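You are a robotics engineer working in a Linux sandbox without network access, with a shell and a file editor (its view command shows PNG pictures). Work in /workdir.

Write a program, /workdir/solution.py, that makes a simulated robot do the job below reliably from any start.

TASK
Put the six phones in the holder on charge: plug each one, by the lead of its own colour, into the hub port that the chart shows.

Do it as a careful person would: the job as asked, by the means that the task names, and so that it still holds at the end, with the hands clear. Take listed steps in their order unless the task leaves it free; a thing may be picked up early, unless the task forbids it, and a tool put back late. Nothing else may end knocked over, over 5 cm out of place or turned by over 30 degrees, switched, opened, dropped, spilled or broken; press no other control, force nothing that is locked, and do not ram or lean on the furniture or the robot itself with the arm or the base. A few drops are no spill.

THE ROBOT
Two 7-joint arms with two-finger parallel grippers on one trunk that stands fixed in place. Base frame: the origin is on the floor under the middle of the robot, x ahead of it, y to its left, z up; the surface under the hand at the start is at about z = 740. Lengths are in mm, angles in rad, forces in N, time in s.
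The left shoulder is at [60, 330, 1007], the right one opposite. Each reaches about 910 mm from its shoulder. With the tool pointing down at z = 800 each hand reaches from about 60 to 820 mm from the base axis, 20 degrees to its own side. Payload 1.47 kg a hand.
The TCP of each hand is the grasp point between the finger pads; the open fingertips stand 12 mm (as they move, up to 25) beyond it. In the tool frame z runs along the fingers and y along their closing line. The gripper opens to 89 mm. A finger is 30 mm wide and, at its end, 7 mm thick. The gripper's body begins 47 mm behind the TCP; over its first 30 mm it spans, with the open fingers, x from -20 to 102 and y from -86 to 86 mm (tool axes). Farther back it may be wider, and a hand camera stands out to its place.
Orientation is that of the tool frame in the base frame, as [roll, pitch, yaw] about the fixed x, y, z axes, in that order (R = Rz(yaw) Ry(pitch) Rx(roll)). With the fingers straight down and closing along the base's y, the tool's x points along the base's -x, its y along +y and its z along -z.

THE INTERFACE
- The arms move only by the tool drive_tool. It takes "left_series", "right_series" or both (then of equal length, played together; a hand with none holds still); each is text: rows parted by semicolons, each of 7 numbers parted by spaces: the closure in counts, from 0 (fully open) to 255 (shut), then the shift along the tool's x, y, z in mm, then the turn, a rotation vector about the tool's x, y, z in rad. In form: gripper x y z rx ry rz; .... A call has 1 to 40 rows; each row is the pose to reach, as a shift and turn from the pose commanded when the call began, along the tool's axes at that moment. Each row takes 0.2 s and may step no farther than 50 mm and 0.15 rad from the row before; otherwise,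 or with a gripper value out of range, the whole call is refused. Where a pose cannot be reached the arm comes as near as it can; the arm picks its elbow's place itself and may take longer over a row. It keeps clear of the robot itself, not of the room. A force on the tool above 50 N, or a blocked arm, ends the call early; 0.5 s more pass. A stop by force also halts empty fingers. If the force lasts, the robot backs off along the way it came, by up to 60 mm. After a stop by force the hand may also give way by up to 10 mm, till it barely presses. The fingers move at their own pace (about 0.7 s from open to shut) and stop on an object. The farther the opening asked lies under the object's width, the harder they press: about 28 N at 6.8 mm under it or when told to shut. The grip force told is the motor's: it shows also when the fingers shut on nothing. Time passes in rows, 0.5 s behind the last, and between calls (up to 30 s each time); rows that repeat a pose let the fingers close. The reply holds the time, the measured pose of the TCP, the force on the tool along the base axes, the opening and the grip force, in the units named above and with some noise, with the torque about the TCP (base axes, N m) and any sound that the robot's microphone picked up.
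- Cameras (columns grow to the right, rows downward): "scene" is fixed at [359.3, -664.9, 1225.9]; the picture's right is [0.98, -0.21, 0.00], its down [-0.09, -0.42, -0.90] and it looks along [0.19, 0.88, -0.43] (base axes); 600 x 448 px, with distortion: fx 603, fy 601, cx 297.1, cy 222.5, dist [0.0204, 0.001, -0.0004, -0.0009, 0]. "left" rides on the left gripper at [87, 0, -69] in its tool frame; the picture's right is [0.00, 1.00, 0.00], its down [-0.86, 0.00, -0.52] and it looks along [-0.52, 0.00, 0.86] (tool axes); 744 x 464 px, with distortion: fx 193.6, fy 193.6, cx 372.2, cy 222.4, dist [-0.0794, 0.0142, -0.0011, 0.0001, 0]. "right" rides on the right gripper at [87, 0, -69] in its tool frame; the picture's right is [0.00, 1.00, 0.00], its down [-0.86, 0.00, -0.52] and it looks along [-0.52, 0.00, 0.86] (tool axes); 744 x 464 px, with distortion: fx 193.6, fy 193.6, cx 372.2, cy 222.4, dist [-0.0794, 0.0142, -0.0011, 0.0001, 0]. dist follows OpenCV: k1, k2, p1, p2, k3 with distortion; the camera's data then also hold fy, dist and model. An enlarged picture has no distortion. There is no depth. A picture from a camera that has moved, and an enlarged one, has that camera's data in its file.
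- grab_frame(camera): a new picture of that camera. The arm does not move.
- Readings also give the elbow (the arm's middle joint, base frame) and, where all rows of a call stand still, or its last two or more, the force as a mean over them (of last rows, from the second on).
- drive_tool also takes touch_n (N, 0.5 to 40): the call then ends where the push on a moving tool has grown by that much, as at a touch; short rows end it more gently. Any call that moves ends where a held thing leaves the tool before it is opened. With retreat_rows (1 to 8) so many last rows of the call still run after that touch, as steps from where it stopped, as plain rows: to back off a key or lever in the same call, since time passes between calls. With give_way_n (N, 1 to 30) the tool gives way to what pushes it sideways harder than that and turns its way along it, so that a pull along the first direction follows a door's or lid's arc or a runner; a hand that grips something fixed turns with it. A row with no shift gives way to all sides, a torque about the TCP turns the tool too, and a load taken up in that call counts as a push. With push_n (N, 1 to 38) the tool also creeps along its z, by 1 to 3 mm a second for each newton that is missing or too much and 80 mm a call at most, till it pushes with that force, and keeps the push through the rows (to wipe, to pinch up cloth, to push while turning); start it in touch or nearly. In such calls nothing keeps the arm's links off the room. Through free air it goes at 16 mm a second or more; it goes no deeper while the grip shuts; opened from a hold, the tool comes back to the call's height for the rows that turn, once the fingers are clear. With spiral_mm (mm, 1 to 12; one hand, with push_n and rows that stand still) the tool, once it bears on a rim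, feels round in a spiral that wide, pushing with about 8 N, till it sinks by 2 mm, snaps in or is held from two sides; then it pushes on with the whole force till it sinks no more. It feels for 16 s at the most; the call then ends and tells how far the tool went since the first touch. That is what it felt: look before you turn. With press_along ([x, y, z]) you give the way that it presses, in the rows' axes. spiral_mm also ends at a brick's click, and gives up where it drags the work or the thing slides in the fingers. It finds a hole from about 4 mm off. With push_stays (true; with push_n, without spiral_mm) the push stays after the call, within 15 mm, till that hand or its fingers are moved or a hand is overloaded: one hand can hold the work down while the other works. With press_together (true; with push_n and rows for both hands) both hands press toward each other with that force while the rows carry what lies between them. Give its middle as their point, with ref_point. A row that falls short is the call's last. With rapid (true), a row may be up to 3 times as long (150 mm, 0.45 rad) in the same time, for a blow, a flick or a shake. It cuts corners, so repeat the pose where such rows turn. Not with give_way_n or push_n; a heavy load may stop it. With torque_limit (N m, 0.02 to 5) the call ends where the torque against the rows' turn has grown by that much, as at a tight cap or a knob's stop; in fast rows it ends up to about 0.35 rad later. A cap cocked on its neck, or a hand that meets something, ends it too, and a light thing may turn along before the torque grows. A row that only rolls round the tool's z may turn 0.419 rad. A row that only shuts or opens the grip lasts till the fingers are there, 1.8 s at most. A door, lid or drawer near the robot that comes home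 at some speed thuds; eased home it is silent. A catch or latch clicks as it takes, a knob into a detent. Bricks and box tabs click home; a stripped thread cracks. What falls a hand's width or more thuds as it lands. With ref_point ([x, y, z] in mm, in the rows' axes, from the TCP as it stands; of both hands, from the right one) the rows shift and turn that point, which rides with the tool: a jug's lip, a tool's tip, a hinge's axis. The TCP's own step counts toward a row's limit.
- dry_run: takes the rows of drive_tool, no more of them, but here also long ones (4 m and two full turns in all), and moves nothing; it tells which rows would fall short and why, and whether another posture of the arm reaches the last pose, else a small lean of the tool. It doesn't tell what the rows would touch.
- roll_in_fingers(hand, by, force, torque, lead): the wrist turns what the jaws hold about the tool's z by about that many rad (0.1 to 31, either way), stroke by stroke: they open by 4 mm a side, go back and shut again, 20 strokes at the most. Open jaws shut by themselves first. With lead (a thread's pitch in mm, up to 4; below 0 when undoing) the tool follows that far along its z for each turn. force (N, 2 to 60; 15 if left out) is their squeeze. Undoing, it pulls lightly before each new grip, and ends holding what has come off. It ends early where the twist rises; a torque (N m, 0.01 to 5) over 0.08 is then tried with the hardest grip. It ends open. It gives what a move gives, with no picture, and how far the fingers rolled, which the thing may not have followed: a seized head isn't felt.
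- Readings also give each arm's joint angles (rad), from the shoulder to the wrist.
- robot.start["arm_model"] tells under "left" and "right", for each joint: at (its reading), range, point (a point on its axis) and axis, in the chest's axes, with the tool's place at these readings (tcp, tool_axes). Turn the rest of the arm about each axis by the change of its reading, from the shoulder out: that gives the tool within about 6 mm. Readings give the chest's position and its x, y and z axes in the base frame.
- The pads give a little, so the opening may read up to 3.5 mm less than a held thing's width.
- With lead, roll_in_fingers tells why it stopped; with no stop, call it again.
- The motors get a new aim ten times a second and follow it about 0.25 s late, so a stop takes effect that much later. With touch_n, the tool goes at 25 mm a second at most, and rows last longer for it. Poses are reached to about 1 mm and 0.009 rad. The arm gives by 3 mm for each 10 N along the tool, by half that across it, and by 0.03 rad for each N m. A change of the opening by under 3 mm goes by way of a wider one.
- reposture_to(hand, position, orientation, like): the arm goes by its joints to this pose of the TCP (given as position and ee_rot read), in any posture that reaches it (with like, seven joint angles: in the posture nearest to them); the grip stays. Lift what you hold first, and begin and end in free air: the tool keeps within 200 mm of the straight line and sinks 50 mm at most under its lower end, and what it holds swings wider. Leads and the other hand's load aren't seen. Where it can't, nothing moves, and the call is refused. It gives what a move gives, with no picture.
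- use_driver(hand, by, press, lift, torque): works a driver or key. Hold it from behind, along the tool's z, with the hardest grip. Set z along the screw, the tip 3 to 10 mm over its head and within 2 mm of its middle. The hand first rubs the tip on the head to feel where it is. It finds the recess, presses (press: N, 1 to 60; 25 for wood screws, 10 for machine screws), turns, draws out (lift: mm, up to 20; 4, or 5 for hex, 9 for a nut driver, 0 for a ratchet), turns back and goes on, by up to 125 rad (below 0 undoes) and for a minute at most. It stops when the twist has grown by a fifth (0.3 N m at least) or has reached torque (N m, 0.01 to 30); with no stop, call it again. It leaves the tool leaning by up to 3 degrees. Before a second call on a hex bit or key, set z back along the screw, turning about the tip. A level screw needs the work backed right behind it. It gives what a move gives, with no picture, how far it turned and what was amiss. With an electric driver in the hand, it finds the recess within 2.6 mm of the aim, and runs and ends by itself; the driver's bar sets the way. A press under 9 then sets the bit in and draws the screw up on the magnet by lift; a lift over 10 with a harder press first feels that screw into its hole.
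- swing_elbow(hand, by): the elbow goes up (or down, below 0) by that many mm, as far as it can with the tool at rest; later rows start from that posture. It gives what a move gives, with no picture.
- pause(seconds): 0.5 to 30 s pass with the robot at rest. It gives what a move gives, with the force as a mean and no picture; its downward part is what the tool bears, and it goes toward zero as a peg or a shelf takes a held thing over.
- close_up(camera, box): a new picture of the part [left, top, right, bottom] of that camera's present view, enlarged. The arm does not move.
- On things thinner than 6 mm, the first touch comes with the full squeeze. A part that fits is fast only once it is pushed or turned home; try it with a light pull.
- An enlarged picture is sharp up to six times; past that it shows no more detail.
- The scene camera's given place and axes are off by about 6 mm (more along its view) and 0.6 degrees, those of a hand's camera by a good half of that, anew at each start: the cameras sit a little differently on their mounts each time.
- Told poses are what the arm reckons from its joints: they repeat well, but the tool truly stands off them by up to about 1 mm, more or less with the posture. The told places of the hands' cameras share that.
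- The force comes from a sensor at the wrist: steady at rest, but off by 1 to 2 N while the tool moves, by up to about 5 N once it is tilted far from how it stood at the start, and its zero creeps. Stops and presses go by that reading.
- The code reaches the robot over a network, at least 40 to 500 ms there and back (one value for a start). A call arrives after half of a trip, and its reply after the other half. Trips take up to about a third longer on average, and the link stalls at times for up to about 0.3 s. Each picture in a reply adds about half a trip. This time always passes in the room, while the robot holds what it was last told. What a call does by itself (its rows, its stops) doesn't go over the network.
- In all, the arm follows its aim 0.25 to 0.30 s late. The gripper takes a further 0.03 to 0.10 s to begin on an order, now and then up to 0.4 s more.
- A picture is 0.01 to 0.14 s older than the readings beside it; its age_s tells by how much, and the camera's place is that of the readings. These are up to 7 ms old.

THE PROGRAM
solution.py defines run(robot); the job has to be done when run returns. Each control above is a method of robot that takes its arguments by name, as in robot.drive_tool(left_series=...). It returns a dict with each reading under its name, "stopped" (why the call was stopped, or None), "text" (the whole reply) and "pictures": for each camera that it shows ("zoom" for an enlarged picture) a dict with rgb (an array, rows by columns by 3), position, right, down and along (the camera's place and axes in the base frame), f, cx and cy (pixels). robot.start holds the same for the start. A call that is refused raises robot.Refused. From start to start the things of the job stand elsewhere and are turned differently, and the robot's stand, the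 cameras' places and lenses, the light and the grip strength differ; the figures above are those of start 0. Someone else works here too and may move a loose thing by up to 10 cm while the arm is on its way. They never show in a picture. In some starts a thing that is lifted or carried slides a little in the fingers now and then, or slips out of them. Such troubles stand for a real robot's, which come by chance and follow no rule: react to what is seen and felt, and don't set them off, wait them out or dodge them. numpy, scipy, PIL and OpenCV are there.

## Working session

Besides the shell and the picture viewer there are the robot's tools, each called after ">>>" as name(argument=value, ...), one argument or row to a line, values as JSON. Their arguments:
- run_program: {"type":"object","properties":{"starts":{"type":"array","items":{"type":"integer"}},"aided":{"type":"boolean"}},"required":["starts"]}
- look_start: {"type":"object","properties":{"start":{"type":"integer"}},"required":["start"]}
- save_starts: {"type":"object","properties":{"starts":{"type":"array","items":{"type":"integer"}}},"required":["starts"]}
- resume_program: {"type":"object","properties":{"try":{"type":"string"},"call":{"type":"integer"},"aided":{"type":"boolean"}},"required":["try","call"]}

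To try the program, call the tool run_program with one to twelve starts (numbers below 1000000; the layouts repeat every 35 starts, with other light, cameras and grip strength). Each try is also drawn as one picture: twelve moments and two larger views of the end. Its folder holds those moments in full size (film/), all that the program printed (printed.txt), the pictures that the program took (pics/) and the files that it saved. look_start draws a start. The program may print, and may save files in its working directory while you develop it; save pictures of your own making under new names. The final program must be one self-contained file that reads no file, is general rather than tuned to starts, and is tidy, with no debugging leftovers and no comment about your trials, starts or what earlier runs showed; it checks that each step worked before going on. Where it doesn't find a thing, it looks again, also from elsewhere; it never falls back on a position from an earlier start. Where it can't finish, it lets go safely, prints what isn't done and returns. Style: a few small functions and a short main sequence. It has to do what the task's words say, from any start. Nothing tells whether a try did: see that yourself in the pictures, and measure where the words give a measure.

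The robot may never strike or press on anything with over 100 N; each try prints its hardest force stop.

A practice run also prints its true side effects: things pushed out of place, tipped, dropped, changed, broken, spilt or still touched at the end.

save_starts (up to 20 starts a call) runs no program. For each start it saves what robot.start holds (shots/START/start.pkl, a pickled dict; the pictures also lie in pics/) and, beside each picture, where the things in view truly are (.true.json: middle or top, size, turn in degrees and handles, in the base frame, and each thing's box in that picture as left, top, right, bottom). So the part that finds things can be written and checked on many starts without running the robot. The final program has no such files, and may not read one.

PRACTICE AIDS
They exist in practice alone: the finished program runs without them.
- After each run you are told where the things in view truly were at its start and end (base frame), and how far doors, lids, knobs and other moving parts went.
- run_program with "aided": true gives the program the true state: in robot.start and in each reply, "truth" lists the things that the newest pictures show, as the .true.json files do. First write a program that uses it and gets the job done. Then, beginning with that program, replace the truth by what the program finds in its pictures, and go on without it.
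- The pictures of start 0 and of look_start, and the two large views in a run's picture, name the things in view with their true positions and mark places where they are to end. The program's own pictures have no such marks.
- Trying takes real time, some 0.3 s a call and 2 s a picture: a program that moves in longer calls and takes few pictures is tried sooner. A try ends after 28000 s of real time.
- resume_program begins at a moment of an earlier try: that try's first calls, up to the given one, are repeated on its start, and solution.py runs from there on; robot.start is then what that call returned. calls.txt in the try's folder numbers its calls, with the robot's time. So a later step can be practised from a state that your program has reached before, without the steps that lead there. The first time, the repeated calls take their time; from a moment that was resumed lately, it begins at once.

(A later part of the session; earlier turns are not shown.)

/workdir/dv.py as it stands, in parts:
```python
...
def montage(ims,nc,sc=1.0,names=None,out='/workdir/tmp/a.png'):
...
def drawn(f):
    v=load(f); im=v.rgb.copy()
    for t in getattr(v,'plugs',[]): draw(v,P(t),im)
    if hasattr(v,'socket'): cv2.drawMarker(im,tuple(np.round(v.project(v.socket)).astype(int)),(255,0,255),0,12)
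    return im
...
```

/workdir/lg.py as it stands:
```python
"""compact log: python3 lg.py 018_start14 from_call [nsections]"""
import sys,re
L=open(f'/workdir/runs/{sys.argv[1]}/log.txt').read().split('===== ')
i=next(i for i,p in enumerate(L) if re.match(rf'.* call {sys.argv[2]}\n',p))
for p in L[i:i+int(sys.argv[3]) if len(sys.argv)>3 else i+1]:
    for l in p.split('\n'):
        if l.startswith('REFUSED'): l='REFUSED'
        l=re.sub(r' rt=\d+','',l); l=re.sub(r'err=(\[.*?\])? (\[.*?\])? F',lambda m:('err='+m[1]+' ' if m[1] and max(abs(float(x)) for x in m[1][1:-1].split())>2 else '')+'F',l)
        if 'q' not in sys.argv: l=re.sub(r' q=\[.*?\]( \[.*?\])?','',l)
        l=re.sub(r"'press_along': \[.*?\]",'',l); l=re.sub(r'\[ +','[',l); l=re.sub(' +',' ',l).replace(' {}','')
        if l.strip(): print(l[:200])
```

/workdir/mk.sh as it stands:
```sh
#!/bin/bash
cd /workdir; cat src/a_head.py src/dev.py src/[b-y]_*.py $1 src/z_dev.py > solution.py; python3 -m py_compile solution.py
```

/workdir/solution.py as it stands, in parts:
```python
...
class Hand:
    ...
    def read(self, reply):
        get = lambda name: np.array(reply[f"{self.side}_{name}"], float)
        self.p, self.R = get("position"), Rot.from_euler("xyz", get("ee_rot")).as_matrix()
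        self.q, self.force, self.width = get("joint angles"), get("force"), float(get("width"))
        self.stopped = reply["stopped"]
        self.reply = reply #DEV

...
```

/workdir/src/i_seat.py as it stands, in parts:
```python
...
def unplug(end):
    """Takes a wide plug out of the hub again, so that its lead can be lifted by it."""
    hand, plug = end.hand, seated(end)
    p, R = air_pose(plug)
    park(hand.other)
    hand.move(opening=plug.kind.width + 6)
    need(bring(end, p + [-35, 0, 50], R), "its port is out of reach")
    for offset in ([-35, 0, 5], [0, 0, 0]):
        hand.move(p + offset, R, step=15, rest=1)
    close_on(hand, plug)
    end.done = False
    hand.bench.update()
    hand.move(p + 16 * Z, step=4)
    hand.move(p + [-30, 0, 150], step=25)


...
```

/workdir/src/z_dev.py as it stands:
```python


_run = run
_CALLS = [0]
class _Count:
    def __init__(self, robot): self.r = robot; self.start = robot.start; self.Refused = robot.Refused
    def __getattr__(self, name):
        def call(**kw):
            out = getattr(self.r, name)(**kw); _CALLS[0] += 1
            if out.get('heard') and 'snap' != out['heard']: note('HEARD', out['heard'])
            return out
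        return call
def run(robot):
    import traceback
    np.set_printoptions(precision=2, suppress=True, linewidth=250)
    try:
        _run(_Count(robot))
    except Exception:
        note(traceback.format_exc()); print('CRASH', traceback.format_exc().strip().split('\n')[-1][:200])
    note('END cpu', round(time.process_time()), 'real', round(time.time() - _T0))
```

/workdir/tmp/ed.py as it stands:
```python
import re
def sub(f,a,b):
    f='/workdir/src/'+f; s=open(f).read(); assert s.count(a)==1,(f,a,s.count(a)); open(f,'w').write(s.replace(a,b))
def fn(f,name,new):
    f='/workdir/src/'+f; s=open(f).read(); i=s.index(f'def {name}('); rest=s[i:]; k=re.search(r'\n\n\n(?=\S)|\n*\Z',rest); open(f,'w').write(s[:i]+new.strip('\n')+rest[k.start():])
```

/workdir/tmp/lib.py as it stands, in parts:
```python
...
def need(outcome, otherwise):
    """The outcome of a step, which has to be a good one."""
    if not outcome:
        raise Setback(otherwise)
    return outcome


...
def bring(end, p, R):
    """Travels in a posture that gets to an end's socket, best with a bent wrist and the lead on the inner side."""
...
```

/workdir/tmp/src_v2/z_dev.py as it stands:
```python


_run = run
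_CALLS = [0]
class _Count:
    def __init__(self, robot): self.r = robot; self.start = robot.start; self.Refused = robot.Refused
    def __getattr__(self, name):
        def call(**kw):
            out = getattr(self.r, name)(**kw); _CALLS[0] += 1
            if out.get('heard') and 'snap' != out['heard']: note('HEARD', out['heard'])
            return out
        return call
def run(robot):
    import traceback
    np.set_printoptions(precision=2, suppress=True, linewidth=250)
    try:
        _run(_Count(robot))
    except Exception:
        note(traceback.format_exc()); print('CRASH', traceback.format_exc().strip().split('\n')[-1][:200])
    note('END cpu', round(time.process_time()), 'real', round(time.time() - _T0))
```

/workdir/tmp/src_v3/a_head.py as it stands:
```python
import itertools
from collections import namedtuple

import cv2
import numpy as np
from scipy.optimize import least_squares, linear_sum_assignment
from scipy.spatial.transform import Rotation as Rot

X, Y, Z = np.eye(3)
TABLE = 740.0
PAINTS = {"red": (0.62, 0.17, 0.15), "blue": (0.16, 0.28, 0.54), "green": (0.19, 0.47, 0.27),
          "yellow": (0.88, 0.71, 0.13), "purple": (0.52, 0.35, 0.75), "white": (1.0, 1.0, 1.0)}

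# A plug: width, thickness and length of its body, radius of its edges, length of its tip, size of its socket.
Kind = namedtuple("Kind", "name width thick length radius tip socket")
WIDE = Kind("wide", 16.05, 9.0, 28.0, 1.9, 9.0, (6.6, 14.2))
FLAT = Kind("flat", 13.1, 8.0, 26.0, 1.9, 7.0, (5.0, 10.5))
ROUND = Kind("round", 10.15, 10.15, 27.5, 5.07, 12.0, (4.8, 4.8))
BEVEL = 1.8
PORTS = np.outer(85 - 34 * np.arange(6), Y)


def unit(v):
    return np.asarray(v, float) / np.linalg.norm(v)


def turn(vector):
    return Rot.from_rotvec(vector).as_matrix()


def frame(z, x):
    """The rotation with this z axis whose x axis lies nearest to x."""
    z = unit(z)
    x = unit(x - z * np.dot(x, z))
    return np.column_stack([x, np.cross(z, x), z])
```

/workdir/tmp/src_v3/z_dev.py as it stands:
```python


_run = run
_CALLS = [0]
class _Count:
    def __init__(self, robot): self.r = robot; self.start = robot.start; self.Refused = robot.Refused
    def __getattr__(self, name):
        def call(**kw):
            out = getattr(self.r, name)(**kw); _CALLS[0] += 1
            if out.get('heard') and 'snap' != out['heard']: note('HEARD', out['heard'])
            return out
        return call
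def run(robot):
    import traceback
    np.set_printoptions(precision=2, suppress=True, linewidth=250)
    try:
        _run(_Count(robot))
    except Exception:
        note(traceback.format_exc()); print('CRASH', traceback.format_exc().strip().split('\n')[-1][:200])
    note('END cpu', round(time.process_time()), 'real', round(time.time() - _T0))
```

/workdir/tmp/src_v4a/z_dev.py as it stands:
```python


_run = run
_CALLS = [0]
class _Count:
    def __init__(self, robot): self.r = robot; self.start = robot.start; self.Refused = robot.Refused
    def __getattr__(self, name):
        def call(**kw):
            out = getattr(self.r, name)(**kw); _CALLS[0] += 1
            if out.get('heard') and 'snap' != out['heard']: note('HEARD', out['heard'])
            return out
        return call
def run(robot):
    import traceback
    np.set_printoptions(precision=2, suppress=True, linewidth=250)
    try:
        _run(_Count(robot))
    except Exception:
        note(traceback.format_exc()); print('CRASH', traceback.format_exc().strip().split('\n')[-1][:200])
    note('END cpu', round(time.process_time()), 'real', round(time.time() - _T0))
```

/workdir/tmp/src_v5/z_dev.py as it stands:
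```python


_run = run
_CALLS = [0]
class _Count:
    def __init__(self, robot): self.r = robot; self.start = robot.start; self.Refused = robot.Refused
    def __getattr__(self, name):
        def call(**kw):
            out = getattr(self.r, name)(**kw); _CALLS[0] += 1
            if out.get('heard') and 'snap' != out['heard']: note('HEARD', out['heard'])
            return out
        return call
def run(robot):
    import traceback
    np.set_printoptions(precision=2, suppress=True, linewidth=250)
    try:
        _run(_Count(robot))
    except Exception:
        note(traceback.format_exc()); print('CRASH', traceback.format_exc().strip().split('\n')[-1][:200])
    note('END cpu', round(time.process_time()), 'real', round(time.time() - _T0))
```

```bash
cat /tmp/bash_jobs.1000/fe1a92eb5638/stdout | sed "s/'grip wide Grip(way=//g; s/'grip cable Grip(way=//g"
```

```text
14 [393.  80.] calls 473
    green gap 68  taut 294 ['SHORT left 0']
    blue gap 68  taut 291 ['SHORT left 0']
    red gap 66  taut 281 ['SHORT left 0']
2 [493.  80.] calls 407
    yellow gap 74  taut 309 ['lay 20 0']
    white gap 72  taut 295 ['lay 20 0']
    purple FAILED gap 315  taut 0 ['SETBACK it lies out of sight or out of reach']
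26 [493. 130.] calls 444
    yellow gap 125  taut 293 ['lay 20 0']
    white gap 102  taut 292 ['lay 20 0']
    purple gap 113  taut 294 ['lay 20 0']
14 [393.  80.] calls 793
    yellow gap 61  taut 309 ['SHORT left 0']
    white gap 49 ['let_go', 'l', 17, 11, False, [283.0, -105.0, 1060.0], [245.0, -179.0, 1076.0]] taut 281 ['SHORT left 0']
    blue FAILED gap 137  taut 291 ['NOTRAVEL right [348.46 165.   849.47] [ 0.25', 'SETBACK its port is out of reach']
    purple gap 59  taut 294 ['SHORT left 0']
    red gap 90  taut 294 ['SHORT left 0']
2 [493.  80.] calls 563
    green gap 111  taut 309 ['lay 20 0']
    white FAILED gap 73  taut 285 ['NOTRAVEL left [448.46  -5.   849.47] [ 0.25 ', 'SETBACK its port is out of reach']
    blue FAILED gap 134  taut 288 ['NOTRAVEL right [448.46 165.   849.47] [ 0.25', 'SETBACK its port is out of reach']
    purple gap 83  taut 378 []
    red FAILED gap 70  taut 280 ['NOTRAVEL right [448.46 131.   849.47] [ 0.25', 'SETBACK its port is out of reach']
26 [493. 130.] calls 548
    green gap 70  taut 309 ['lay 20 0']
    white FAILED gap 87  taut 285 ['NOTRAVEL left [448.46  45.   849.47] [ 0.25 ', 'SETBACK its port is out of reach']
    blue FAILED gap 137  taut 291 ['NOTRAVEL right [448.46 215.   849.47] [ 0.25', 'SETBACK its port is out of reach']
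    red FAILED gap 137  taut 292 ['NOTRAVEL right [448.46 181.   849.47] [ 0.25', 'SETBACK its port is out of reach']
27 [543.  80.] calls 442
    yellow gap 126  taut 294 ['lay 20 0']
    white gap 120  taut 289 ['lay 20 0']
    purple gap 121  taut 290 ['lay 20 0']
0 [543. 130.] calls 425
    yellow gap 119  taut 293 ['lay 40 -0.3']
    white gap 85  taut 285 ['lay 40 -0.3']
    purple gap 74  taut 284 ['lay 40 -0.3']
1 [543.  30.] calls 413
    yellow gap 72  taut 284 ['lay 20 0']
    white gap 72  taut 285 ['lay 20 0']
    purple FAILED gap 318  taut 0 ['SETBACK it lies out of sight or out of reach']
    red gap 75  taut 283 ['NOTRAVEL left [ 622.13  365.54 1080.  ] [-0.']
27 [543.  80.] calls 571
    green gap 135  taut 309 ['lay 20 0']
    white FAILED gap 126  taut 291 ['NOTRAVEL left [498.46  -5.   849.47] [ 0.25 ', 'SETBACK its port is out of reach']
    blue FAILED gap 69  taut 281 ['NOTRAVEL right [498.46 165.   849.47] [ 0.25', 'SETBACK its port is out of reach']
    purple gap 114  taut 301 [1, lean=0.21, roll=0)', 'lay 20 0']
    red gap 136  taut 294 ['lay 20 0']
0 [543. 130.] calls 636
    green gap 73  taut 309 ['lay 40 -0.3']
    white gap 51 ['let_go', 'l', 17, 11, False, [415.0, -47.0, 1094.0], [395.0, -129.0, 1076.0]] taut 293 ['NOTRAVEL left [498.46  45.   849.47] [ 0.25 ']
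    blue FAILED gap 72  taut 281 ['NOTRAVEL right [498.46 215.   849.47] [ 0.25', 'SETBACK its port is out of reach']
    red gap 68  taut 288 [1, lean=0.21, roll=0)']
1 [543.  30.] calls 647
    green gap 123  taut 309 ['lay 20 0']
    white FAILED gap 112  taut 290 ['NOTRAVEL left [498.46 -55.   849.47] [ 0.25 ', 'SETBACK its port is out of reach']
    blue gap 125  taut 295 ['lay 20 0']
    purple FAILED gap 137  taut 294 ['NOTRAVEL left [498.46 -21.   849.47] [ 0.25 ', 'SETBACK its port is out of reach']
    red gap 82  taut 283 ['lay 20 0']
```

```bash
cd /workdir; export PYTHONPATH=$PYTHONPATH:/workdir:/workdir/tmp; timeout 200 python3 tmp/mock.py 2 blue far log | sed 's/  */ /g' | cut -c1-250 | grep -A8 -m2 unplug
```

```text
===== blue unplug 2 0.0 call 0
NOROUTE right [ 0.38 -0.75 -0. 2.53 -0.08 1.18 0.41] [ 1.35 0.66 -0.15 1.87 -1.66 1.1 2.53]
NOROUTE right [ 0.38 -0.75 -0. 2.53 -0.08 1.18 0.41] [ 1.86 0.84 -0.78 1.88 -1.35 0.74 2.5 ]
NOROUTE right [ 0.38 -0.75 -0. 2.53 -0.08 1.18 0.41] [ 0.66 0.79 0.68 1.9 -1.99 1.51 2.43]
NOTRAVEL right [448.46 165. 849.47] [ 0.25 0. 0.97 0. -1. 0. 0.97 0. -0.25] 3
NOROUTE right [ 0.38 -0.75 -0. 2.53 -0.08 1.18 0.41] [ 1.35 0.66 -0.15 1.87 -1.66 1.1 2.53]
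NOROUTE right [ 0.38 -0.75 -0. 2.53 -0.08 1.18 0.41] [ 1.86 0.84 -0.78 1.88 -1.35 0.74 2.5 ]
NOROUTE right [ 0.38 -0.75 -0. 2.53 -0.08 1.18 0.41] [ 0.66 0.79 0.68 1.9 -1.99 1.51 2.43]
NOTRAVEL right [448.46 165. 849.47] [ 0.25 0. 0.97 0. -1. 0. 0.97 0. -0.25] 4
--
===== blue unplug 3 0.0 call 0
NOROUTE right [ 0.38 -0.75 -0. 2.53 -0.08 1.18 0.41] [ 1.35 0.66 -0.15 1.87 -1.66 1.1 2.53]
NOROUTE right [ 0.38 -0.75 -0. 2.53 -0.08 1.18 0.41] [ 1.86 0.84 -0.78 1.88 -1.35 0.74 2.5 ]
NOROUTE right [ 0.38 -0.75 -0. 2.53 -0.08 1.18 0.41] [ 0.66 0.79 0.68 1.9 -1.99 1.51 2.43]
NOTRAVEL right [448.46 165. 849.47] [ 0.25 0. 0.97 0. -1. 0. 0.97 0. -0.25] 3
NOROUTE right [ 0.38 -0.75 -0. 2.53 -0.08 1.18 0.41] [ 1.35 0.66 -0.15 1.87 -1.66 1.1 2.53]
NOROUTE right [ 0.38 -0.75 -0. 2.53 -0.08 1.18 0.41] [ 1.86 0.84 -0.78 1.88 -1.35 0.74 2.5 ]
NOROUTE right [ 0.38 -0.75 -0. 2.53 -0.08 1.18 0.41] [ 0.66 0.79 0.68 1.9 -1.99 1.51 2.43]
NOTRAVEL right [448.46 165. 849.47] [ 0.25 0. 0.97 0. -1. 0. 0.97 0. -0.25] 4
```

```bash
cd /workdir; export PYTHONPATH=$PYTHONPATH:/workdir:/workdir/tmp; python3 - <<'EOF'
from ed import *
sub('i_seat.py','''    need(bring(end, p + [-35, 0, 50], R), "its port is out of reach")
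''','''    need(any(bring(end, p + [-35, 0, height], R) for height in (110, 160, 50)), "its port is out of reach")
''')
EOF
(timeout 280 python3 tmp/mock.py 2 26 1 blue white far > tmp/o1.txt 2>&1 & timeout 280 python3 tmp/mock.py 14 0 27 blue white far > tmp/o2.txt 2>&1; wait; cat tmp/o1.txt tmp/o2.txt | cut -c1-220)
```

```text
2 [493.  80.] calls 263
    blue gap 112  taut 287 ['lay 20 0']
26 [493. 130.] calls 265
    blue gap 129  taut 295 ['lay 20 0']
1 [543.  30.] calls 273
    blue gap 129  taut 303 ['lay 20 0']
14 [393.  80.] calls 280
    white gap 57 ['hand_over', 'r', 17, 23, False, [176.0, 73.0, 1167.0], [61.0, 145.0, 1164.0]] taut 295 ['SHORT left 0']
0 [543. 130.] calls 257
    blue gap 122  taut 294 ['lay 40 -0.3']
27 [543.  80.] calls 262
    blue gap 131  taut 293 ['lay 20 0']
```

```bash
cd /workdir; python3 - <<'EOF'
s=open('src/z_dev.py').read()
s=s.replace("            return out\n","            if out.get('t', 0) > 1300: raise TimeoutError('dev limit')\n            return out\n")
open('src/z_dev.py','w').write(s)
EOF
./mk.sh; python3 -c "import ast;ast.parse(open('solution.py').read())"; grep -c inject solution.py
```

```text
0
```

>>> run_program(
  starts=[49,61,65,62,48,41,45,46],
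  aided=true,
)

```text
start 49: the program ran to its end; ended at 999 s after 625 calls; force stops 0; side effects: none; picture: runs/021_start49/film.png
truly, at the start (base frame, mm): red charging lead middle [419.0, 342.0, 742.0]; red wide plug middle [527.0, 376.0, 744.0], turned -84.0 degrees; red small plug middle [545.0, 341.0, 744.0], turned -84.0 degrees; blue charging lead middle [309.0, 379.0, 743.0]; blue wide plug middle [429.0, 382.0, 744.0], turned -97.0 degrees; blue small plug middle [427.0, 342.0, 745.0], turned -100.0 degrees; green charging lead middle [404.0, 230.0, 743.0]; green wide plug middle [474.0, 182.0, 744.0], turned -78.0 degrees; green small plug middle [481.0, 147.0, 744.0], turned -78.0 degrees; yellow charging lead middle [415.0, -53.0, 743.0]; yellow wide plug middle [477.0, 49.0, 744.0], turned -71.0 degrees; yellow small plug middle [488.0, 15.0, 744.0], turned -71.0 degrees; white charging lead middle [287.0, -187.0, 742.0]; white wide plug middle [396.0, -136.0, 744.0], turned -73.0 degrees; white small plug middle [410.0, -169.0, 745.0], turned -73.0 degrees; purple charging lead middle [439.0, -191.0, 742.0]
truly, at the end (base frame, mm): red charging lead middle [499.0, 153.0, 916.0]; red wide plug middle [394.0, 131.0, 788.0], turned 89.0 degrees; red small plug middle [555.0, 265.0, 888.0], turned 89.0 degrees; blue charging lead middle [488.0, 118.0, 898.0]; blue wide plug middle [394.0, 165.0, 788.0], turned 89.0 degrees; blue small plug middle [555.0, 191.0, 868.0], turned 90.0 degrees; green charging lead middle [509.0, 123.0, 836.0]; green wide plug middle [394.0, 63.0, 788.0], turned -91.0 degrees; green small plug middle [555.0, 117.0, 888.0], turned 91.0 degrees; yellow charging lead middle [499.0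, 93.0, 837.0]; yellow wide plug middle [394.0, 97.0, 788.0], turned 90.0 degrees; yellow small plug middle [555.0, 44.0, 888.0], turned 90.0 degrees; white charging lead middle [500.0, -27.0, 845.0]; white wide plug middle [394.0, -5.0, 788.0], turned 91.0 degrees; white small plug middle [555.0, -31.0, 869.0], turned 83.0 degrees; purple charging lead middle [463.0, -64.0, 873.0]

start 61: the program ran to its end; ended at 716 s after 470 calls; force stops 0; side effects: none; picture: runs/021_start61/film.png
truly, at the start (base frame, mm): red charging lead middle [473.0, 481.0, 741.0]; red wide plug middle [590.0, 452.0, 744.0], turned -112.0 degrees; red small plug middle [576.0, 419.0, 744.0], turned -112.0 degrees; blue charging lead middle [362.0, 387.0, 742.0]; blue wide plug middle [482.0, 376.0, 744.0], turned -104.0 degrees; blue small plug middle [477.0, 340.0, 745.0], turned -104.0 degrees; green charging lead middle [449.0, 266.0, 742.0]; green wide plug middle [569.0, 276.0, 744.0], turned -94.0 degrees; green small plug middle [566.0, 240.0, 744.0], turned -94.0 degrees; yellow charging lead middle [508.0, 1.0, 743.0]; yellow wide plug middle [601.0, 73.0, 744.0], turned -96.0 degrees; yellow small plug middle [597.0, 37.0, 744.0], turned -96.0 degrees; white charging lead middle [412.0, -78.0, 742.0]; white wide plug middle [529.0, -71.0, 744.0], turned -94.0 degrees; white small plug middle [534.0, -106.0, 745.0], turned -98.0 degrees; purple charging lead middle [413.0, -108.0, 744.0]
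truly, at the end (base frame, mm): red charging lead middle [597.0, 204.0, 919.0]; red wide plug middle [494.0, 181.0, 788.0], turned 90.0 degrees; red small plug middle [655.0, 315.0, 888.0], turned 90.0 degrees; blue charging lead middle [584.0, 170.0, 903.0]; blue wide plug middle [494.0, 215.0, 788.0], turned 90.0 degrees; blue small plug middle [655.0, 241.0, 869.0], turned 85.0 degrees; green charging lead middle [622.0, 102.0, 860.0]; green wide plug middle [494.0, 113.0, 788.0], turned 90.0 degrees; green small plug middle [655.0, 167.0, 888.0], turned 89.0 degrees; yellow charging lead middle [580.0, 134.0, 850.0]; yellow wide plug middle [494.0, 146.0, 788.0], turned 89.0 degrees; yellow small plug middle [655.0, 93.0, 888.0], turned 91.0 degrees; white charging lead middle [557.0, 50.0, 860.0]; white wide plug middle [494.0, 45.0, 788.0], turned 90.0 degrees; white small plug middle [655.0, 19.0, 869.0], turned 95.0 degrees; purple charging lead middle [588.0, 1.0, 858.0]

start 65: the program ran to its end; ended at 801 s after 516 calls; force stops 0; side effects: none; picture: runs/021_start65/film.png
truly, at the start (base frame, mm): red charging lead middle [454.0, 464.0, 741.0]; red wide plug middle [573.0, 469.0, 742.0], turned -92.0 degrees; red small plug middle [570.0, 434.0, 744.0], turned -95.0 degrees; blue charging lead middle [467.0, 393.0, 742.0]; blue wide plug middle [583.0, 367.0, 744.0], turned -110.0 degrees; blue small plug middle [575.0, 331.0, 745.0], turned -112.0 degrees; green charging lead middle [497.0, 265.0, 742.0]; green wide plug middle [614.0, 280.0, 744.0], turned -85.0 degrees; green small plug middle [617.0, 244.0, 744.0], turned -85.0 degrees; yellow charging lead middle [504.0, -33.0, 742.0]; yellow wide plug middle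 [620.0, -4.0, 744.0], turned -84.0 degrees; yellow small plug middle [623.0, -39.0, 744.0], turned -84.0 degrees; white charging lead middle [463.0, -147.0, 743.0]; white wide plug middle [562.0, -78.0, 744.0], turned -64.0 degrees; white small plug middle [579.0, -110.0, 746.0], turned -62.0 degrees; purple charging lead middle [621.0, -129.0, 742.0]
truly, at the end (base frame, mm): red charging lead middle [641.0, 206.0, 923.0]; red wide plug middle [544.0, 181.0, 788.0], turned 90.0 degrees; red small plug middle [704.0, 315.0, 888.0], turned 90.0 degrees; blue charging lead middle [641.0, 168.0, 894.0]; blue wide plug middle [544.0, 215.0, 788.0], turned 90.0 degrees; blue small plug middle [705.0, 241.0, 869.0], turned 88.0 degrees; green charging lead middle [642.0, 77.0, 889.0]; green wide plug middle [544.0, 114.0, 788.0], turned 90.0 degrees; green small plug middle [705.0, 167.0, 888.0], turned 90.0 degrees; yellow charging lead middle [648.0, 107.0, 852.0]; yellow wide plug middle [544.0, 147.0, 788.0], turned 90.0 degrees; yellow small plug middle [705.0, 93.0, 888.0], turned 91.0 degrees; white charging lead middle [648.0, 48.0, 870.0]; white wide plug middle [544.0, 45.0, 788.0], turned 90.0 degrees; white small plug middle [705.0, 19.0, 868.0], turned 90.0 degrees; purple charging lead middle [642.0, -24.0, 870.0]

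start 62: the program ran to its end; ended at 1301 s after 748 calls; force stops 0; side effects: none; picture: runs/021_start62/film.png
truly, at the start (base frame, mm): red charging lead middle [496.0, 431.0, 741.0]; red wide plug middle [615.0, 415.0, 744.0], turned -107.0 degrees; red small plug middle [604.0, 381.0, 744.0], turned -107.0 degrees; blue charging lead middle [456.0, 270.0, 742.0]; blue wide plug middle [562.0, 327.0, 744.0], turned -70.0 degrees; blue small plug middle [577.0, 295.0, 745.0], turned -70.0 degrees; green charging lead middle [560.0, 242.0, 746.0]; green wide plug middle [621.0, 189.0, 744.0], turned -94.0 degrees; green small plug middle [618.0, 153.0, 744.0], turned -94.0 degrees; yellow charging lead middle [533.0, -69.0, 742.0]; yellow wide plug middle [621.0, 6.0, 744.0], turned -100.0 degrees; yellow small plug middle [615.0, -29.0, 744.0], turned -100.0 degrees; white charging lead middle [520.0, -76.0, 744.0]; white wide plug middle [636.0, -112.0, 744.0], turned -127.0 degrees; white small plug middle [617.0, -143.0, 745.0], turned -127.0 degrees; purple charging lead middle [417.0, -272.0, 741.0]
truly, at the end (base frame, mm): red charging lead middle [646.0, 154.0, 919.0]; red wide plug middle [544.0, 131.0, 788.0], turned 90.0 degrees; red small plug middle [705.0, 265.0, 888.0], turned 90.0 degrees; blue charging lead middle [634.0, 119.0, 903.0]; blue wide plug middle [544.0, 165.0, 788.0], turned 89.0 degrees; blue small plug middle [705.0, 191.0, 869.0], turned 87.0 degrees; green charging lead middle [645.0, 109.0, 832.0]; green wide plug middle [544.0, 63.0, 788.0], turned 90.0 degrees; green small plug middle [705.0, 117.0, 888.0], turned 91.0 degrees; yellow charging lead middle [494.0, -94.0, 765.0]; yellow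 wide plug middle [492.0, 40.0, 745.0], turned -168.0 degrees; yellow small plug middle [449.0, -216.0, 747.0], turned 8.0 degrees; white charging lead middle [647.0, -19.0, 844.0]; white wide plug middle [544.0, -5.0, 788.0], turned 90.0 degrees; white small plug middle [705.0, -31.0, 869.0], turned 83.0 degrees; purple charging lead middle [635.0, -52.0, 860.0]
CRASH TimeoutError: dev limit

start 48: the program ran to its end; ended at 1301 s after 676 calls; force stops 0; side effects: ch green lead b is still touched; picture: runs/021_start48/film.png
truly, at the start (base frame, mm): red charging lead middle [543.0, 339.0, 742.0]; red wide plug middle [657.0, 376.0, 744.0], turned -80.0 degrees; red small plug middle [662.0, 341.0, 744.0], turned -80.0 degrees; blue charging lead middle [377.0, 277.0, 743.0]; blue wide plug middle [488.0, 323.0, 745.0], turned -77.0 degrees; blue small plug middle [501.0, 289.0, 745.0], turned -76.0 degrees; green charging lead middle [470.0, 222.0, 742.0]; green wide plug middle [587.0, 250.0, 744.0], turned -86.0 degrees; green small plug middle [589.0, 214.0, 744.0], turned -86.0 degrees; yellow charging lead middle [462.0, -53.0, 743.0]; yellow wide plug middle [579.0, -30.0, 744.0], turned -118.0 degrees; yellow small plug middle [562.0, -61.0, 744.0], turned -118.0 degrees; white charging lead middle [389.0, -153.0, 742.0]; white wide plug middle [507.0, -133.0, 744.0], turned -89.0 degrees; white small plug middle [511.0, -169.0, 745.0], turned -89.0 degrees; purple charging lead middle [542.0, -193.0, 742.0]
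truly, at the end (base frame, mm): red charging lead middle [609.0, 153.0, 907.0]; red wide plug middle [494.0, 131.0, 788.0], turned 89.0 degrees; red small plug middle [655.0, 265.0, 888.0], turned 90.0 degrees; blue charging lead middle [596.0, 118.0, 889.0]; blue wide plug middle [493.0, 165.0, 788.0], turned 90.0 degrees; blue small plug middle [655.0, 192.0, 869.0], turned 89.0 degrees; green charging lead middle [493.0, 153.0, 952.0]; green wide plug middle [494.0, 63.0, 788.0], turned -91.0 degrees; green small plug middle [537.0, 193.0, 1095.0], turned 113.0 degrees; yellow charging lead middle [593.0, 101.0, 845.0]; yellow wide plug middle [495.0, 97.0, 788.0], turned 90.0 degrees; yellow small plug middle [655.0, 43.0, 888.0], turned 90.0 degrees; white charging lead middle [557.0, -2.0, 863.0]; white wide plug middle [493.0, -5.0, 789.0], turned 90.0 degrees; white small plug middle [655.0, -31.0, 869.0], turned 100.0 degrees; purple charging lead middle [588.0, -45.0, 859.0]
CRASH TimeoutError: dev limit

start 41: the program ran to its end; ended at 758 s after 488 calls; force stops 0; side effects: none; picture: runs/021_start41/film.png
truly, at the start (base frame, mm): red charging lead middle [595.0, 380.0, 741.0]; red wide plug middle [709.0, 343.0, 744.0], turned -116.0 degrees; red small plug middle [693.0, 311.0, 744.0], turned -116.0 degrees; blue charging lead middle [419.0, 241.0, 742.0]; blue wide plug middle [535.0, 280.0, 744.0], turned -80.0 degrees; blue small plug middle [540.0, 247.0, 745.0], turned -79.0 degrees; green charging lead middle [451.0, 190.0, 743.0]; green wide plug middle [570.0, 197.0, 744.0], turned -95.0 degrees; green small plug middle [568.0, 168.0, 744.0], turned -98.0 degrees; yellow charging lead middle [481.0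, -145.0, 742.0]; yellow wide plug middle [588.0, -96.0, 744.0], turned -69.0 degrees; yellow small plug middle [601.0, -129.0, 744.0], turned -69.0 degrees; white charging lead middle [387.0, -257.0, 740.0]; white wide plug middle [483.0, -185.0, 744.0], turned -62.0 degrees; white small plug middle [503.0, -214.0, 745.0], turned -62.0 degrees; purple charging lead middle [537.0, -293.0, 742.0]
truly, at the end (base frame, mm): red charging lead middle [646.0, 105.0, 919.0]; red wide plug middle [544.0, 81.0, 788.0], turned 90.0 degrees; red small plug middle [705.0, 215.0, 888.0], turned 90.0 degrees; blue charging lead middle [634.0, 69.0, 903.0]; blue wide plug middle [544.0, 115.0, 788.0], turned 90.0 degrees; blue small plug middle [705.0, 142.0, 869.0], turned 84.0 degrees; green charging lead middle [669.0, -4.0, 868.0]; green wide plug middle [544.0, 13.0, 788.0], turned 89.0 degrees; green small plug middle [705.0, 67.0, 888.0], turned 90.0 degrees; yellow charging lead middle [643.0, 1.0, 863.0]; yellow wide plug middle [544.0, 47.0, 788.0], turned 90.0 degrees; yellow small plug middle [705.0, -7.0, 888.0], turned 90.0 degrees; white charging lead middle [636.0, -93.0, 864.0]; white wide plug middle [544.0, -55.0, 788.0], turned 90.0 degrees; white small plug middle [705.0, -81.0, 869.0], turned 97.0 degrees; purple charging lead middle [634.0, -100.0, 858.0]

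start 45: the program ran to its end; ended at 920 s after 612 calls; force stops 0; side effects: none; picture: runs/021_start45/film.png
truly, at the start (base frame, mm): red charging lead middle [428.0, 382.0, 741.0]; red wide plug middle [543.0, 347.0, 744.0], turned -116.0 degrees; red small plug middle [527.0, 315.0, 744.0], turned -116.0 degrees; blue charging lead middle [499.0, 249.0, 742.0]; blue wide plug middle [612.0, 289.0, 744.0], turned -79.0 degrees; blue small plug middle [622.0, 254.0, 745.0], turned -79.0 degrees; green charging lead middle [421.0, 184.0, 742.0]; green wide plug middle [539.0, 210.0, 744.0], turned -86.0 degrees; green small plug middle [541.0, 174.0, 744.0], turned -86.0 degrees; yellow charging lead middle [549.0, -120.0, 744.0]; yellow wide plug middle [643.0, -43.0, 744.0], turned -79.0 degrees; yellow small plug middle [650.0, -78.0, 744.0], turned -79.0 degrees; white charging lead middle [435.0, -152.0, 742.0]; white wide plug middle [553.0, -132.0, 744.0], turned -89.0 degrees; white small plug middle [557.0, -168.0, 745.0], turned -89.0 degrees; purple charging lead middle [469.0, -245.0, 742.0]
truly, at the end (base frame, mm): red charging lead middle [597.0, 126.0, 881.0]; red wide plug middle [544.0, 81.0, 788.0], turned -91.0 degrees; red small plug middle [705.0, 215.0, 888.0], turned -91.0 degrees; blue charging lead middle [635.0, 69.0, 902.0]; blue wide plug middle [544.0, 115.0, 788.0], turned 89.0 degrees; blue small plug middle [705.0, 141.0, 869.0], turned 90.0 degrees; green charging lead middle [658.0, -14.0, 882.0]; green wide plug middle [544.0, 13.0, 788.0], turned 90.0 degrees; green small plug middle [705.0, 67.0, 888.0], turned 90.0 degrees; yellow charging lead middle [645.0, 25.0, 849.0]; yellow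 wide plug middle [544.0, 47.0, 788.0], turned 91.0 degrees; yellow small plug middle [704.0, -7.0, 888.0], turned 90.0 degrees; white charging lead middle [650.0, -86.0, 843.0]; white wide plug middle [544.0, -55.0, 788.0], turned 90.0 degrees; white small plug middle [705.0, -81.0, 869.0], turned 87.0 degrees; purple charging lead middle [638.0, -98.0, 857.0]

start 46: the program ran to its end; ended at 951 s after 605 calls; force stops 0; side effects: none; picture: runs/021_start46/film.png
truly, at the start (base frame, mm): red charging lead middle [572.0, 303.0, 743.0]; red wide plug middle [689.0, 324.0, 744.0], turned -90.0 degrees; red small plug middle [689.0, 288.0, 744.0], turned -90.0 degrees; blue charging lead middle [463.0, 292.0, 742.0]; blue wide plug middle [583.0, 289.0, 744.0], turned -100.0 degrees; blue small plug middle [580.0, 253.0, 745.0], turned -100.0 degrees; green charging lead middle [430.0, 166.0, 742.0]; green wide plug middle [544.0, 204.0, 744.0], turned -80.0 degrees; green small plug middle [550.0, 168.0, 744.0], turned -80.0 degrees; yellow charging lead middle [474.0, -132.0, 743.0]; yellow wide plug middle [593.0, -108.0, 744.0], turned -88.0 degrees; yellow small plug middle [592.0, -144.0, 744.0], turned -90.0 degrees; white charging lead middle [472.0, -186.0, 743.0]; white wide plug middle [589.0, -181.0, 744.0], turned -95.0 degrees; white small plug middle [593.0, -217.0, 745.0], turned -98.0 degrees; purple charging lead middle [458.0, -265.0, 742.0]
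truly, at the end (base frame, mm): red charging lead middle [657.0, 102.0, 909.0]; red wide plug middle [544.0, 81.0, 788.0], turned 89.0 degrees; red small plug middle [704.0, 215.0, 888.0], turned 88.0 degrees; blue charging lead middle [646.0, 69.0, 893.0]; blue wide plug middle [544.0, 115.0, 788.0], turned 90.0 degrees; blue small plug middle [705.0, 141.0, 869.0], turned 96.0 degrees; green charging lead middle [639.0, -17.0, 908.0]; green wide plug middle [544.0, 13.0, 788.0], turned 90.0 degrees; green small plug middle [705.0, 67.0, 888.0], turned 90.0 degrees; yellow charging lead middle [648.0, 8.0, 856.0]; yellow wide plug middle [544.0, 47.0, 788.0], turned 89.0 degrees; yellow small plug middle [705.0, -7.0, 888.0], turned 91.0 degrees; white charging lead middle [628.0, -103.0, 861.0]; white wide plug middle [544.0, -55.0, 788.0], turned 90.0 degrees; white small plug middle [705.0, -81.0, 869.0], turned 100.0 degrees; purple charging lead middle [636.0, -107.0, 865.0]
```

```bash
cd /workdir; python3 sm.py 021 62 48 | cut -c1-250
```

```text
## 48: snaps 11 refusals 4 END cpu 95 real 2183
    green plug_in@132 held 0.83 moved [ 0.1 -1.6 0.1] sock [ 4.2 -4. 0. ] 0.36 sock [4.4 1.6 0. ] 0.37 poke -4.6 rim 2.6 hub 18.0 | HIDDENx2; a plug slipped out of the fingers
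    green hand_over@159 | thud; a plug slipped out of the fingers
    green fetch@163 srch5 | it lies out of sight or out of reach
    green let_go@196 | NOTRAVEL
    green fetch@207 srch5 wide [367.2 110.8 746. ] yaw=49 dip=1 roll=-0 s=0.86 t=0.0 w=16.0
    green let_go@232 
    green fetch@243 srch1 flat [417.1 38.2 744.4] yaw=-110 dip=1 roll=0 s=0.36 | it does not lie where it seemed to
    green fetch@251 srch1 flat [417. 38.4 744.4] yaw=-110 dip=2 roll=-0 s=0.38 | it does not lie where it seemed to
    green fetch@259 srch1 cable [540. 240.3 742. ] yaw=45 dip=-0 roll=0 s=0.65 t=1.8 w=2.9 | NOTRAVELx10
    green let_go@270 
    green fetch@281 srch2 flat [430.5 272.1 746.2] yaw=-11 dip=-3 roll=1 s=0.29 | it does not lie where it seemed to
    blue plug_in@393 held 0.73 moved [ 8. -1.9 4. ] sock [-0.4 -0.6 0. ] 0.96 poke 3.1 rim 0.2 hub 6.9 | AGAIN
    red fetch@502 srch1 wide [670.7 377.4 745.8] yaw=9 dip=0 roll=-0 s=0.87 t=0.3 w=16.0 | NOTRAVELx9
    red let_go@516 
    green let_go@615 
    green plug_in@670 | Traceback
## 62: snaps 12 refusals 8 END cpu 94 real 2182
    yellow hand_over@48 hang2/2 near 0.25 [-0.02 0.04 -0.72] 0.79 w=16.0
    yellow plug_in@88 held 0.78 moved [1.2 0.4 0.8] sock [0. 0.2 0. ] 1.0 poke 2.3 rim 0.5 phone 7.6 snap | pop; thud
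    yellow fetch@121 srch3 | NOTRAVELx9; it lies out of sight or out of reach
    yellow fetch@129 srch3 | NOTRAVELx9; it lies out of sight or out of reach
    yellow unplug@137 w=15.6 | pop
    yellow let_go@148 
    yellow fetch@161 srch1 cable [446.6 157.7 742. ] yaw=150 dip=-0 roll=0 s=0.78 t=1.0 w=2.3 | NOTRAVELx9
    yellow let_go@173 | NOTRAVELx2
    yellow fetch@186 srch1 flat [ 488. -154. 743.1] yaw=-2 dip=9 roll=-3 s=0.51 t=4.1 | something lies close beside it
    yellow let_go@207 | NOTRAVEL
    yellow fetch@219 srch1 flat [467.1 -8.2 745.4] yaw=-126 dip=1 roll=4 s=0.15 | it does not lie where it seemed to
    yellow fetch@227 srch1 flat [467. -7.8 745. ] yaw=-126 dip=1 roll=4 s=0.15 | it does not lie where it seemed to
    yellow let_go@246 | NOTRAVEL
    yellow fetch@257 srch1 flat [444.4 -94.5 743.8] yaw=137 dip=1 roll=-3 s=0.85 t=4.4 | something lies close beside it
    green hand_over@288 hang3/2 near 0.25 [-0.01 0.07 0.31] 0.74 w=16.0
    yellow let_go@631 | NOTRAVEL
    yellow plug_in@669 | NOTRAVEL; it cannot be slackened
    yellow plug_in@670 | NOTRAVEL; it cannot be slackened
    yellow let_go@671 
    yellow plug_in@687 | NOTRAVEL; it cannot be slackened
    yellow plug_in@688 | NOTRAVEL; it cannot be slackened
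    yellow let_go@689 
    yellow plug_in@705 | NOTRAVEL; it cannot be slackened
    yellow plug_in@706 | NOTRAVELx2; it cannot be slackened
    all inspect@721 | Traceback
```

```bash
cd /workdir; export PYTHONPATH=$PYTHONPATH:/workdir:/workdir/tmp; python3 lg.py 021_start48 132 1 | cut -c1-170; python3 lg.py 021_start62 88 1 | cut -c1-170 | tail -12; ls runs/021_start48 | grep pkl | sed -n 12,24p | tr '\n' ' ';  ls runs/021_start62 | grep pkl | sed -n 5,18p | tr '\n' ' '
```

```text
green plug_in 0 242.0 call 132
 repo l t=243.4 p=[523.4 186.3 1110.5] F=[0. -0.8 0. ] w=12.8 
 repo r t=245.5 p=[440. 168.9 889. ] F=[-0.4 0.3 -0.5] w=16.0 
 repo r t=247.0 p=[454.2 61.7 892.5] F=[-0.2 0.4 -0.7] w=16.0 
 move r t=248.3 p=[483.3 61.4 892.3] F=[-0.7 0.4 -0.8] w=16.0 
held 0.83 moved [0.1 -1.6 0.1] TRUE [493.0, 62.0, 883.0] yaw 90.0 tilt 0 z [860.0, 906.0] err [0.1 -0.6 -0.2]
 move r t=250.7 p=[483.1 64.1 829.7] F=[-0.6 0.3 -0.4] w=2.4 
socket [4.2 -4. 0. ] 0.36 HIDDEN
 move r t=252.5 p=[468.7 63.5 815.9] F=[-2.8 0.4 1.3] w=2.4 
 move r t=254.3 p=[468.6 64. 812.2] err=[-0.9 0.5 14.6] F=[-0.8 0.2 -0.3] w=2.4 {'touch_n': 3} stopped in row 4 (right hand): the force on the tool changed by as much as 
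poke -4.6 stopped in row 4 (right hand):
 move r t=255.5 p=[462.8 63.5 820.2] F=[-0.6 0.2 -0.5] w=2.4 
 move r t=256.6 p=[460.3 64.1 813.8] F=[-0.3 0.1 -0.2] w=2.4 
 move r t=258.3 p=[468.5 64. 814.1] err=[-21.7 0.4 -0.1] F=[-2.4 0.4 0.9] w=2.4 {'touch_n': 3} stopped in row 4 (right hand): the force on the tool changed by as much as 
 move r t=259.7 p=[479.4 64.7 816.5] err=[-1.8 1.1 2.3] F=[-4.6 0.2 3.6] w=2.4 
 move r t=261.1 p=[483.7 61.1 831.9] err=[2.5 -2.5 -2.3] F=[0. 0.2 -0.5] w=2.4 
socket [4.4 1.6 0. ] 0.37 HIDDEN
 move r t=263.1 p=[460.5 64.1 819.7] F=[-0.1 0.3 -0.2] w=2.4 
 move r t=264.2 p=[461.8 63.9 814.7] F=[-0.2 0.4 0.1] w=2.4 
 move r t=266.6 p=[490.3 63.1 814.3] F=[-0.7 0.1 -0.2] w=2.4 {'touch_n': 3} 
 move r t=267.9 p=[480.9 63.9 814.3] F=[0.1 -0.1 -0.2] w=2.4 
 move r t=269.4 p=[481.5 64. 809.6] F=[-0.5 -0.1 -0.1] w=2.4 {'touch_n': 3} 
rim 2.6 
 move r t=287.9 p=[476.9 67.7 794.2] F=[-10.3 -7.2 10.7] w=2.4 {'push_n': 18, , 'spiral_mm': 2.5} the right tool went since the first touch: [-4.2, 3.2, 0.0]
SEAT the green lead's plug for the hub 18.0 [[-4.2, 3.2, 0.0]] 
 move r t=290.6 p=[476.7 67.7 794.6] F=[-0.3 0.7 0.6] w=8.3 
 move r t=291.6 p=[480.7 68.7 794.8] err=[3.8 1. -3.4] F=[-0.3 0.3 0.2] w=8.3 
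 move r t=292.8 p=[477.1 68. 798.7] F=[-0.5 0.1 -0.5] w=8.3 
SETBACK a plug slipped out of the fingers
 move r t=296.1 p=[477.4 67.7 915.1] F=[-0.4 0.1 -0.6] w=0.0 
rim 0.5 stopped in row 4 (right hand):
 move r t=183.9 p=[681.8 43.9 895.4] F=[-1.5 0.1 1.3] w=13.3 {'push_n': 18, , 'spiral_mm': 2.5} stopped in row 3 (right hand): it sank and bears again, or is held from tw
SEAT the yellow lead's plug for the phone 7.6 snap [[-1.3, 0.0, -6.6]] it sank and bears again, or is held from two sides; the com
SNAPPED
TRUE [707.0, 43.0, 888.0] yaw 90.0 tilt 0 z [867.0, 909.0] err [-708.5 -43.4 -863.7]
 move r t=185.7 p=[682.8 43.6 894.8] F=[-0.6 0.5 0.2] w=19.2 
 move r t=187.0 p=[681.7 43.8 909.9] F=[-0.8 0.7 -2. ] w=19.2 
HEARD pop
 move r t=188.8 p=[622.7 43.9 941.2] F=[-0.5 0.9 -0.3] w=19.2 heard: pop
withdraw right -0.16
HEARD thud
 move r t=190.9 p=[493.7 44.1 954.8] F=[-0.4 0.8 0.4] w=19.2 heard: thud
012_scene.pkl 013_search_green.pkl 014_close_green.pkl 015_hang_green.pkl 016_hang_green.pkl 017_near_green.pkl 018_held_green.pkl 019_socket_green.pkl 020_socket_green.pkl 021_scene.pkl 022_scene.pkl 023_search_green.pkl 024_search_green.pkl 005_hang_yellow.pkl 006_hang_yellow.pkl 007_near_yellow.pkl 008_held_yellow.pkl 009_socket_yellow.pkl 010_seated_yellow.pkl 011_held_yellow.pkl 012_socket_yellow.pkl 013_seated_yellow.pkl 014_scene.pkl 015_inspect_yellow.pkl 016_inspect_yellow.pkl 017_search_yellow.pkl 018_search_yellow.pkl 
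```

```bash
cd /workdir; export PYTHONPATH=$PYTHONPATH:/workdir:/workdir/tmp; python3 lg.py 021_start62 48 3 q | grep -E 'pair|present|repo r|=|plug_in' | grep -vE '^ (move|repo) l' | cut -c1-150 | head -30; python3 - <<'EOF'
from dv import *
d='/workdir/runs/021_start62/'
ims=[drawn(d+n+'.pkl') for n in ('011_held_yellow','013_seated_yellow','014_scene')]
print(sorted(os.listdir(d+'film')))
d='/workdir/runs/021_start48/'
ims+=[drawn(d+n+'.pkl') for n in ('019_socket_green','021_scene','022_scene')]
montage(ims,3,0.6)
EOF
```

```text
 repo r t=93.2 p=[606. -27.8 1079.9] F=[-0.2 0.7 -0.4] w=13.3 q=[0.61 0.19 0.05 1.68 -0.63 0.95 -1.95] [0.03 0. -0.03 -0. 0.01 -0. -0.01] 
 move r t=96.5 p=[606.2 -26.7 1259.3] F=[-0.2 0.2 -0.2] w=13.3 q=[0.63 0.33 0.09 0.98 -0.55 1.44 -2.22] 
 move r t=99.9 p=[539.3 -132. 1260.4] F=[0. 0.3 0. ] w=13.3 q=[0.53 -0.14 0.04 1.57 -0.47 1.28 -2.27] 
pair (array([17.4, -22. , 14.5]), array([-0.66, -0.21, -0.7 ]), 0.83, 'TRUE [514.0, -150.0, 854.0] yaw 117.0 tilt 42 z [832.0, 877.0] err [1.7 -0.5 0.
present 0.0 -0.68 0.25
 repo r t=114.2 p=[539.4 -132.1 1245.8] F=[0. 0.4 -0.4] w=13.3 q=[0.72 0.22 -0.03 1.12 -0.66 1.8 -1.67] [0.02 -0. -0.03 0.01 0.01 -0.01 -0. ] 
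 move r t=115.8 p=[539.7 -131.1 1245.8] F=[-0.1 0.3 -0.3] w=13.3 q=[0.72 0.21 -0.03 1.12 -0.65 1.79 -1.67] 
 move r t=119.0 p=[521.9 -129.4 1245.3] F=[-0.3 0.4 -0.2] w=12.7 q=[0.74 0.16 -0.01 1.19 -0.66 1.8 -1.65] 
pair (array([-0.3, -4.6, -1.5]), array([-0.03, -0.01, -0.75]), 0.74, 'TRUE [490.0, -133.0, 839.0] yaw 79.0 tilt 41 z [816.0, 862.0] err [2.3 -0.9 -0.5
yellow plug_in 0 131.4 call 73
 repo r t=133.5 p=[574.7 -28. 1110.1] F=[-0.2 0.1 0. ] w=12.7 q=[0.77 0.46 0.02 1.14 -0.65 1.63 -1.44] [0.01 0. -0.02 -0.01 0.01 -0. -0. ] 
yellow plug_in 0 154.0 call 88
 repo r t=164.8 p=[608.9 4.4 1057.2] F=[0. -0.1 -0.5] w=13.3 q=[0.65 0.28 -0.09 1.56 -0.04 0.92 -1.18] [0.03 0. -0.04 -0. 0.01 0. -0.01] 
 repo r t=166.3 p=[632.9 24.6 1032. ] F=[-0.4 0.3 -0.4] w=13.3 q=[0.64 0.28 -0.12 1.76 0.27 0.51 -1.05] [0.03 0. -0.04 -0. 0.03 0. -0.02] 
 repo r t=167.8 p=[658.8 42.8 1006.2] F=[-0.2 0.5 -0.1] w=13.3 q=[0.69 0.37 -0.09 1.86 0.58 0.03 -0.91] [0.04 0. -0.04 -0.01 0.05 0.01 -0.03] 
 repo r t=170.0 p=[651.7 43.8 964.2] F=[-0.3 0.8 -0.1] w=13.3 q=[0.91 0.84 -0.02 1.56 1.2 -0.96 -0.69] [-0.01 -0. 0.02 0. -0.01 -0. 0. ] 
 move r t=171.4 p=[682. 43.8 963.6] F=[-0.2 0.9 0. ] w=13.3 q=[0.88 0.91 -0.03 1.43 1.22 -0.89 -0.75] 
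 move r t=173.2 p=[680.3 43. 927.7] F=[-0.6 0.7 0.1] w=13.3 q=[0.88 0.98 -0.04 1.44 1.16 -0.92 -0.66] 
 move r t=174.7 p=[680.5 32.1 912.6] F=[-0.6 0.7 0.2] w=13.3 q=[0.86 0.98 -0.04 1.5 1.1 -0.94 -0.58] 
 move r t=177.1 p=[682.1 31.9 903. ] err=[1.4 0.4 7.7] F=[-0.7 0.6 0.7] w=13.3 q=[0.86 1.01 -0.04 1.48 1.1 -0.94 -0.57] {'touch_n': 3} stopped in row 
 move r t=178.2 p=[680.9 42.9 907.6] F=[-0.5 0.4 -0.4] w=13.3 q=[0.87 1.02 -0.04 1.43 1.14 -0.93 -0.62] 
 move r t=180.4 p=[682.5 43.9 902.5] F=[-0.7 0.8 1.1] w=13.3 q=[0.87 1.03 -0.04 1.42 1.14 -0.93 -0.62] {'touch_n': 3} stopped in row 4 (right hand): t
 move r t=183.9 p=[681.8 43.9 895.4] F=[-1.5 0.1 1.3] w=13.3 q=[0.89 1.1 -0.06 1.38 1.1 -0.99 -0.56] {'push_n': 18, , 'spiral_mm': 2.5} stopped in row
 move r t=185.7 p=[682.8 43.6 894.8] F=[-0.6 0.5 0.2] w=19.2 q=[0.89 1.1 -0.06 1.38 1.1 -0.99 -0.56] 
 move r t=187.0 p=[681.7 43.8 909.9] F=[-0.8 0.7 -2. ] w=19.2 q=[0.89 1.06 -0.06 1.4 1.12 -0.98 -0.59] 
 move r t=188.8 p=[622.7 43.9 941.2] F=[-0.5 0.9 -0.3] w=19.2 q=[0.95 0.88 -0.02 1.66 1.13 -1.08 -0.55] heard: pop
 move r t=190.9 p=[493.7 44.1 954.8] F=[-0.4 0.8 0.4] w=19.2 q=[1.08 0.69 0.09 1.99 1.25 -1.29 -0.46] heard: thud
['00_0s.png', '01_81s.png', '02_136s.png', '03_239s.png', '04_350s.png', '05_518s.png', '06_641s.png', '07_843s.png', '08_983s.png', '09_1204s.png', '10_1225s.png', '11_1301s.png']
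```

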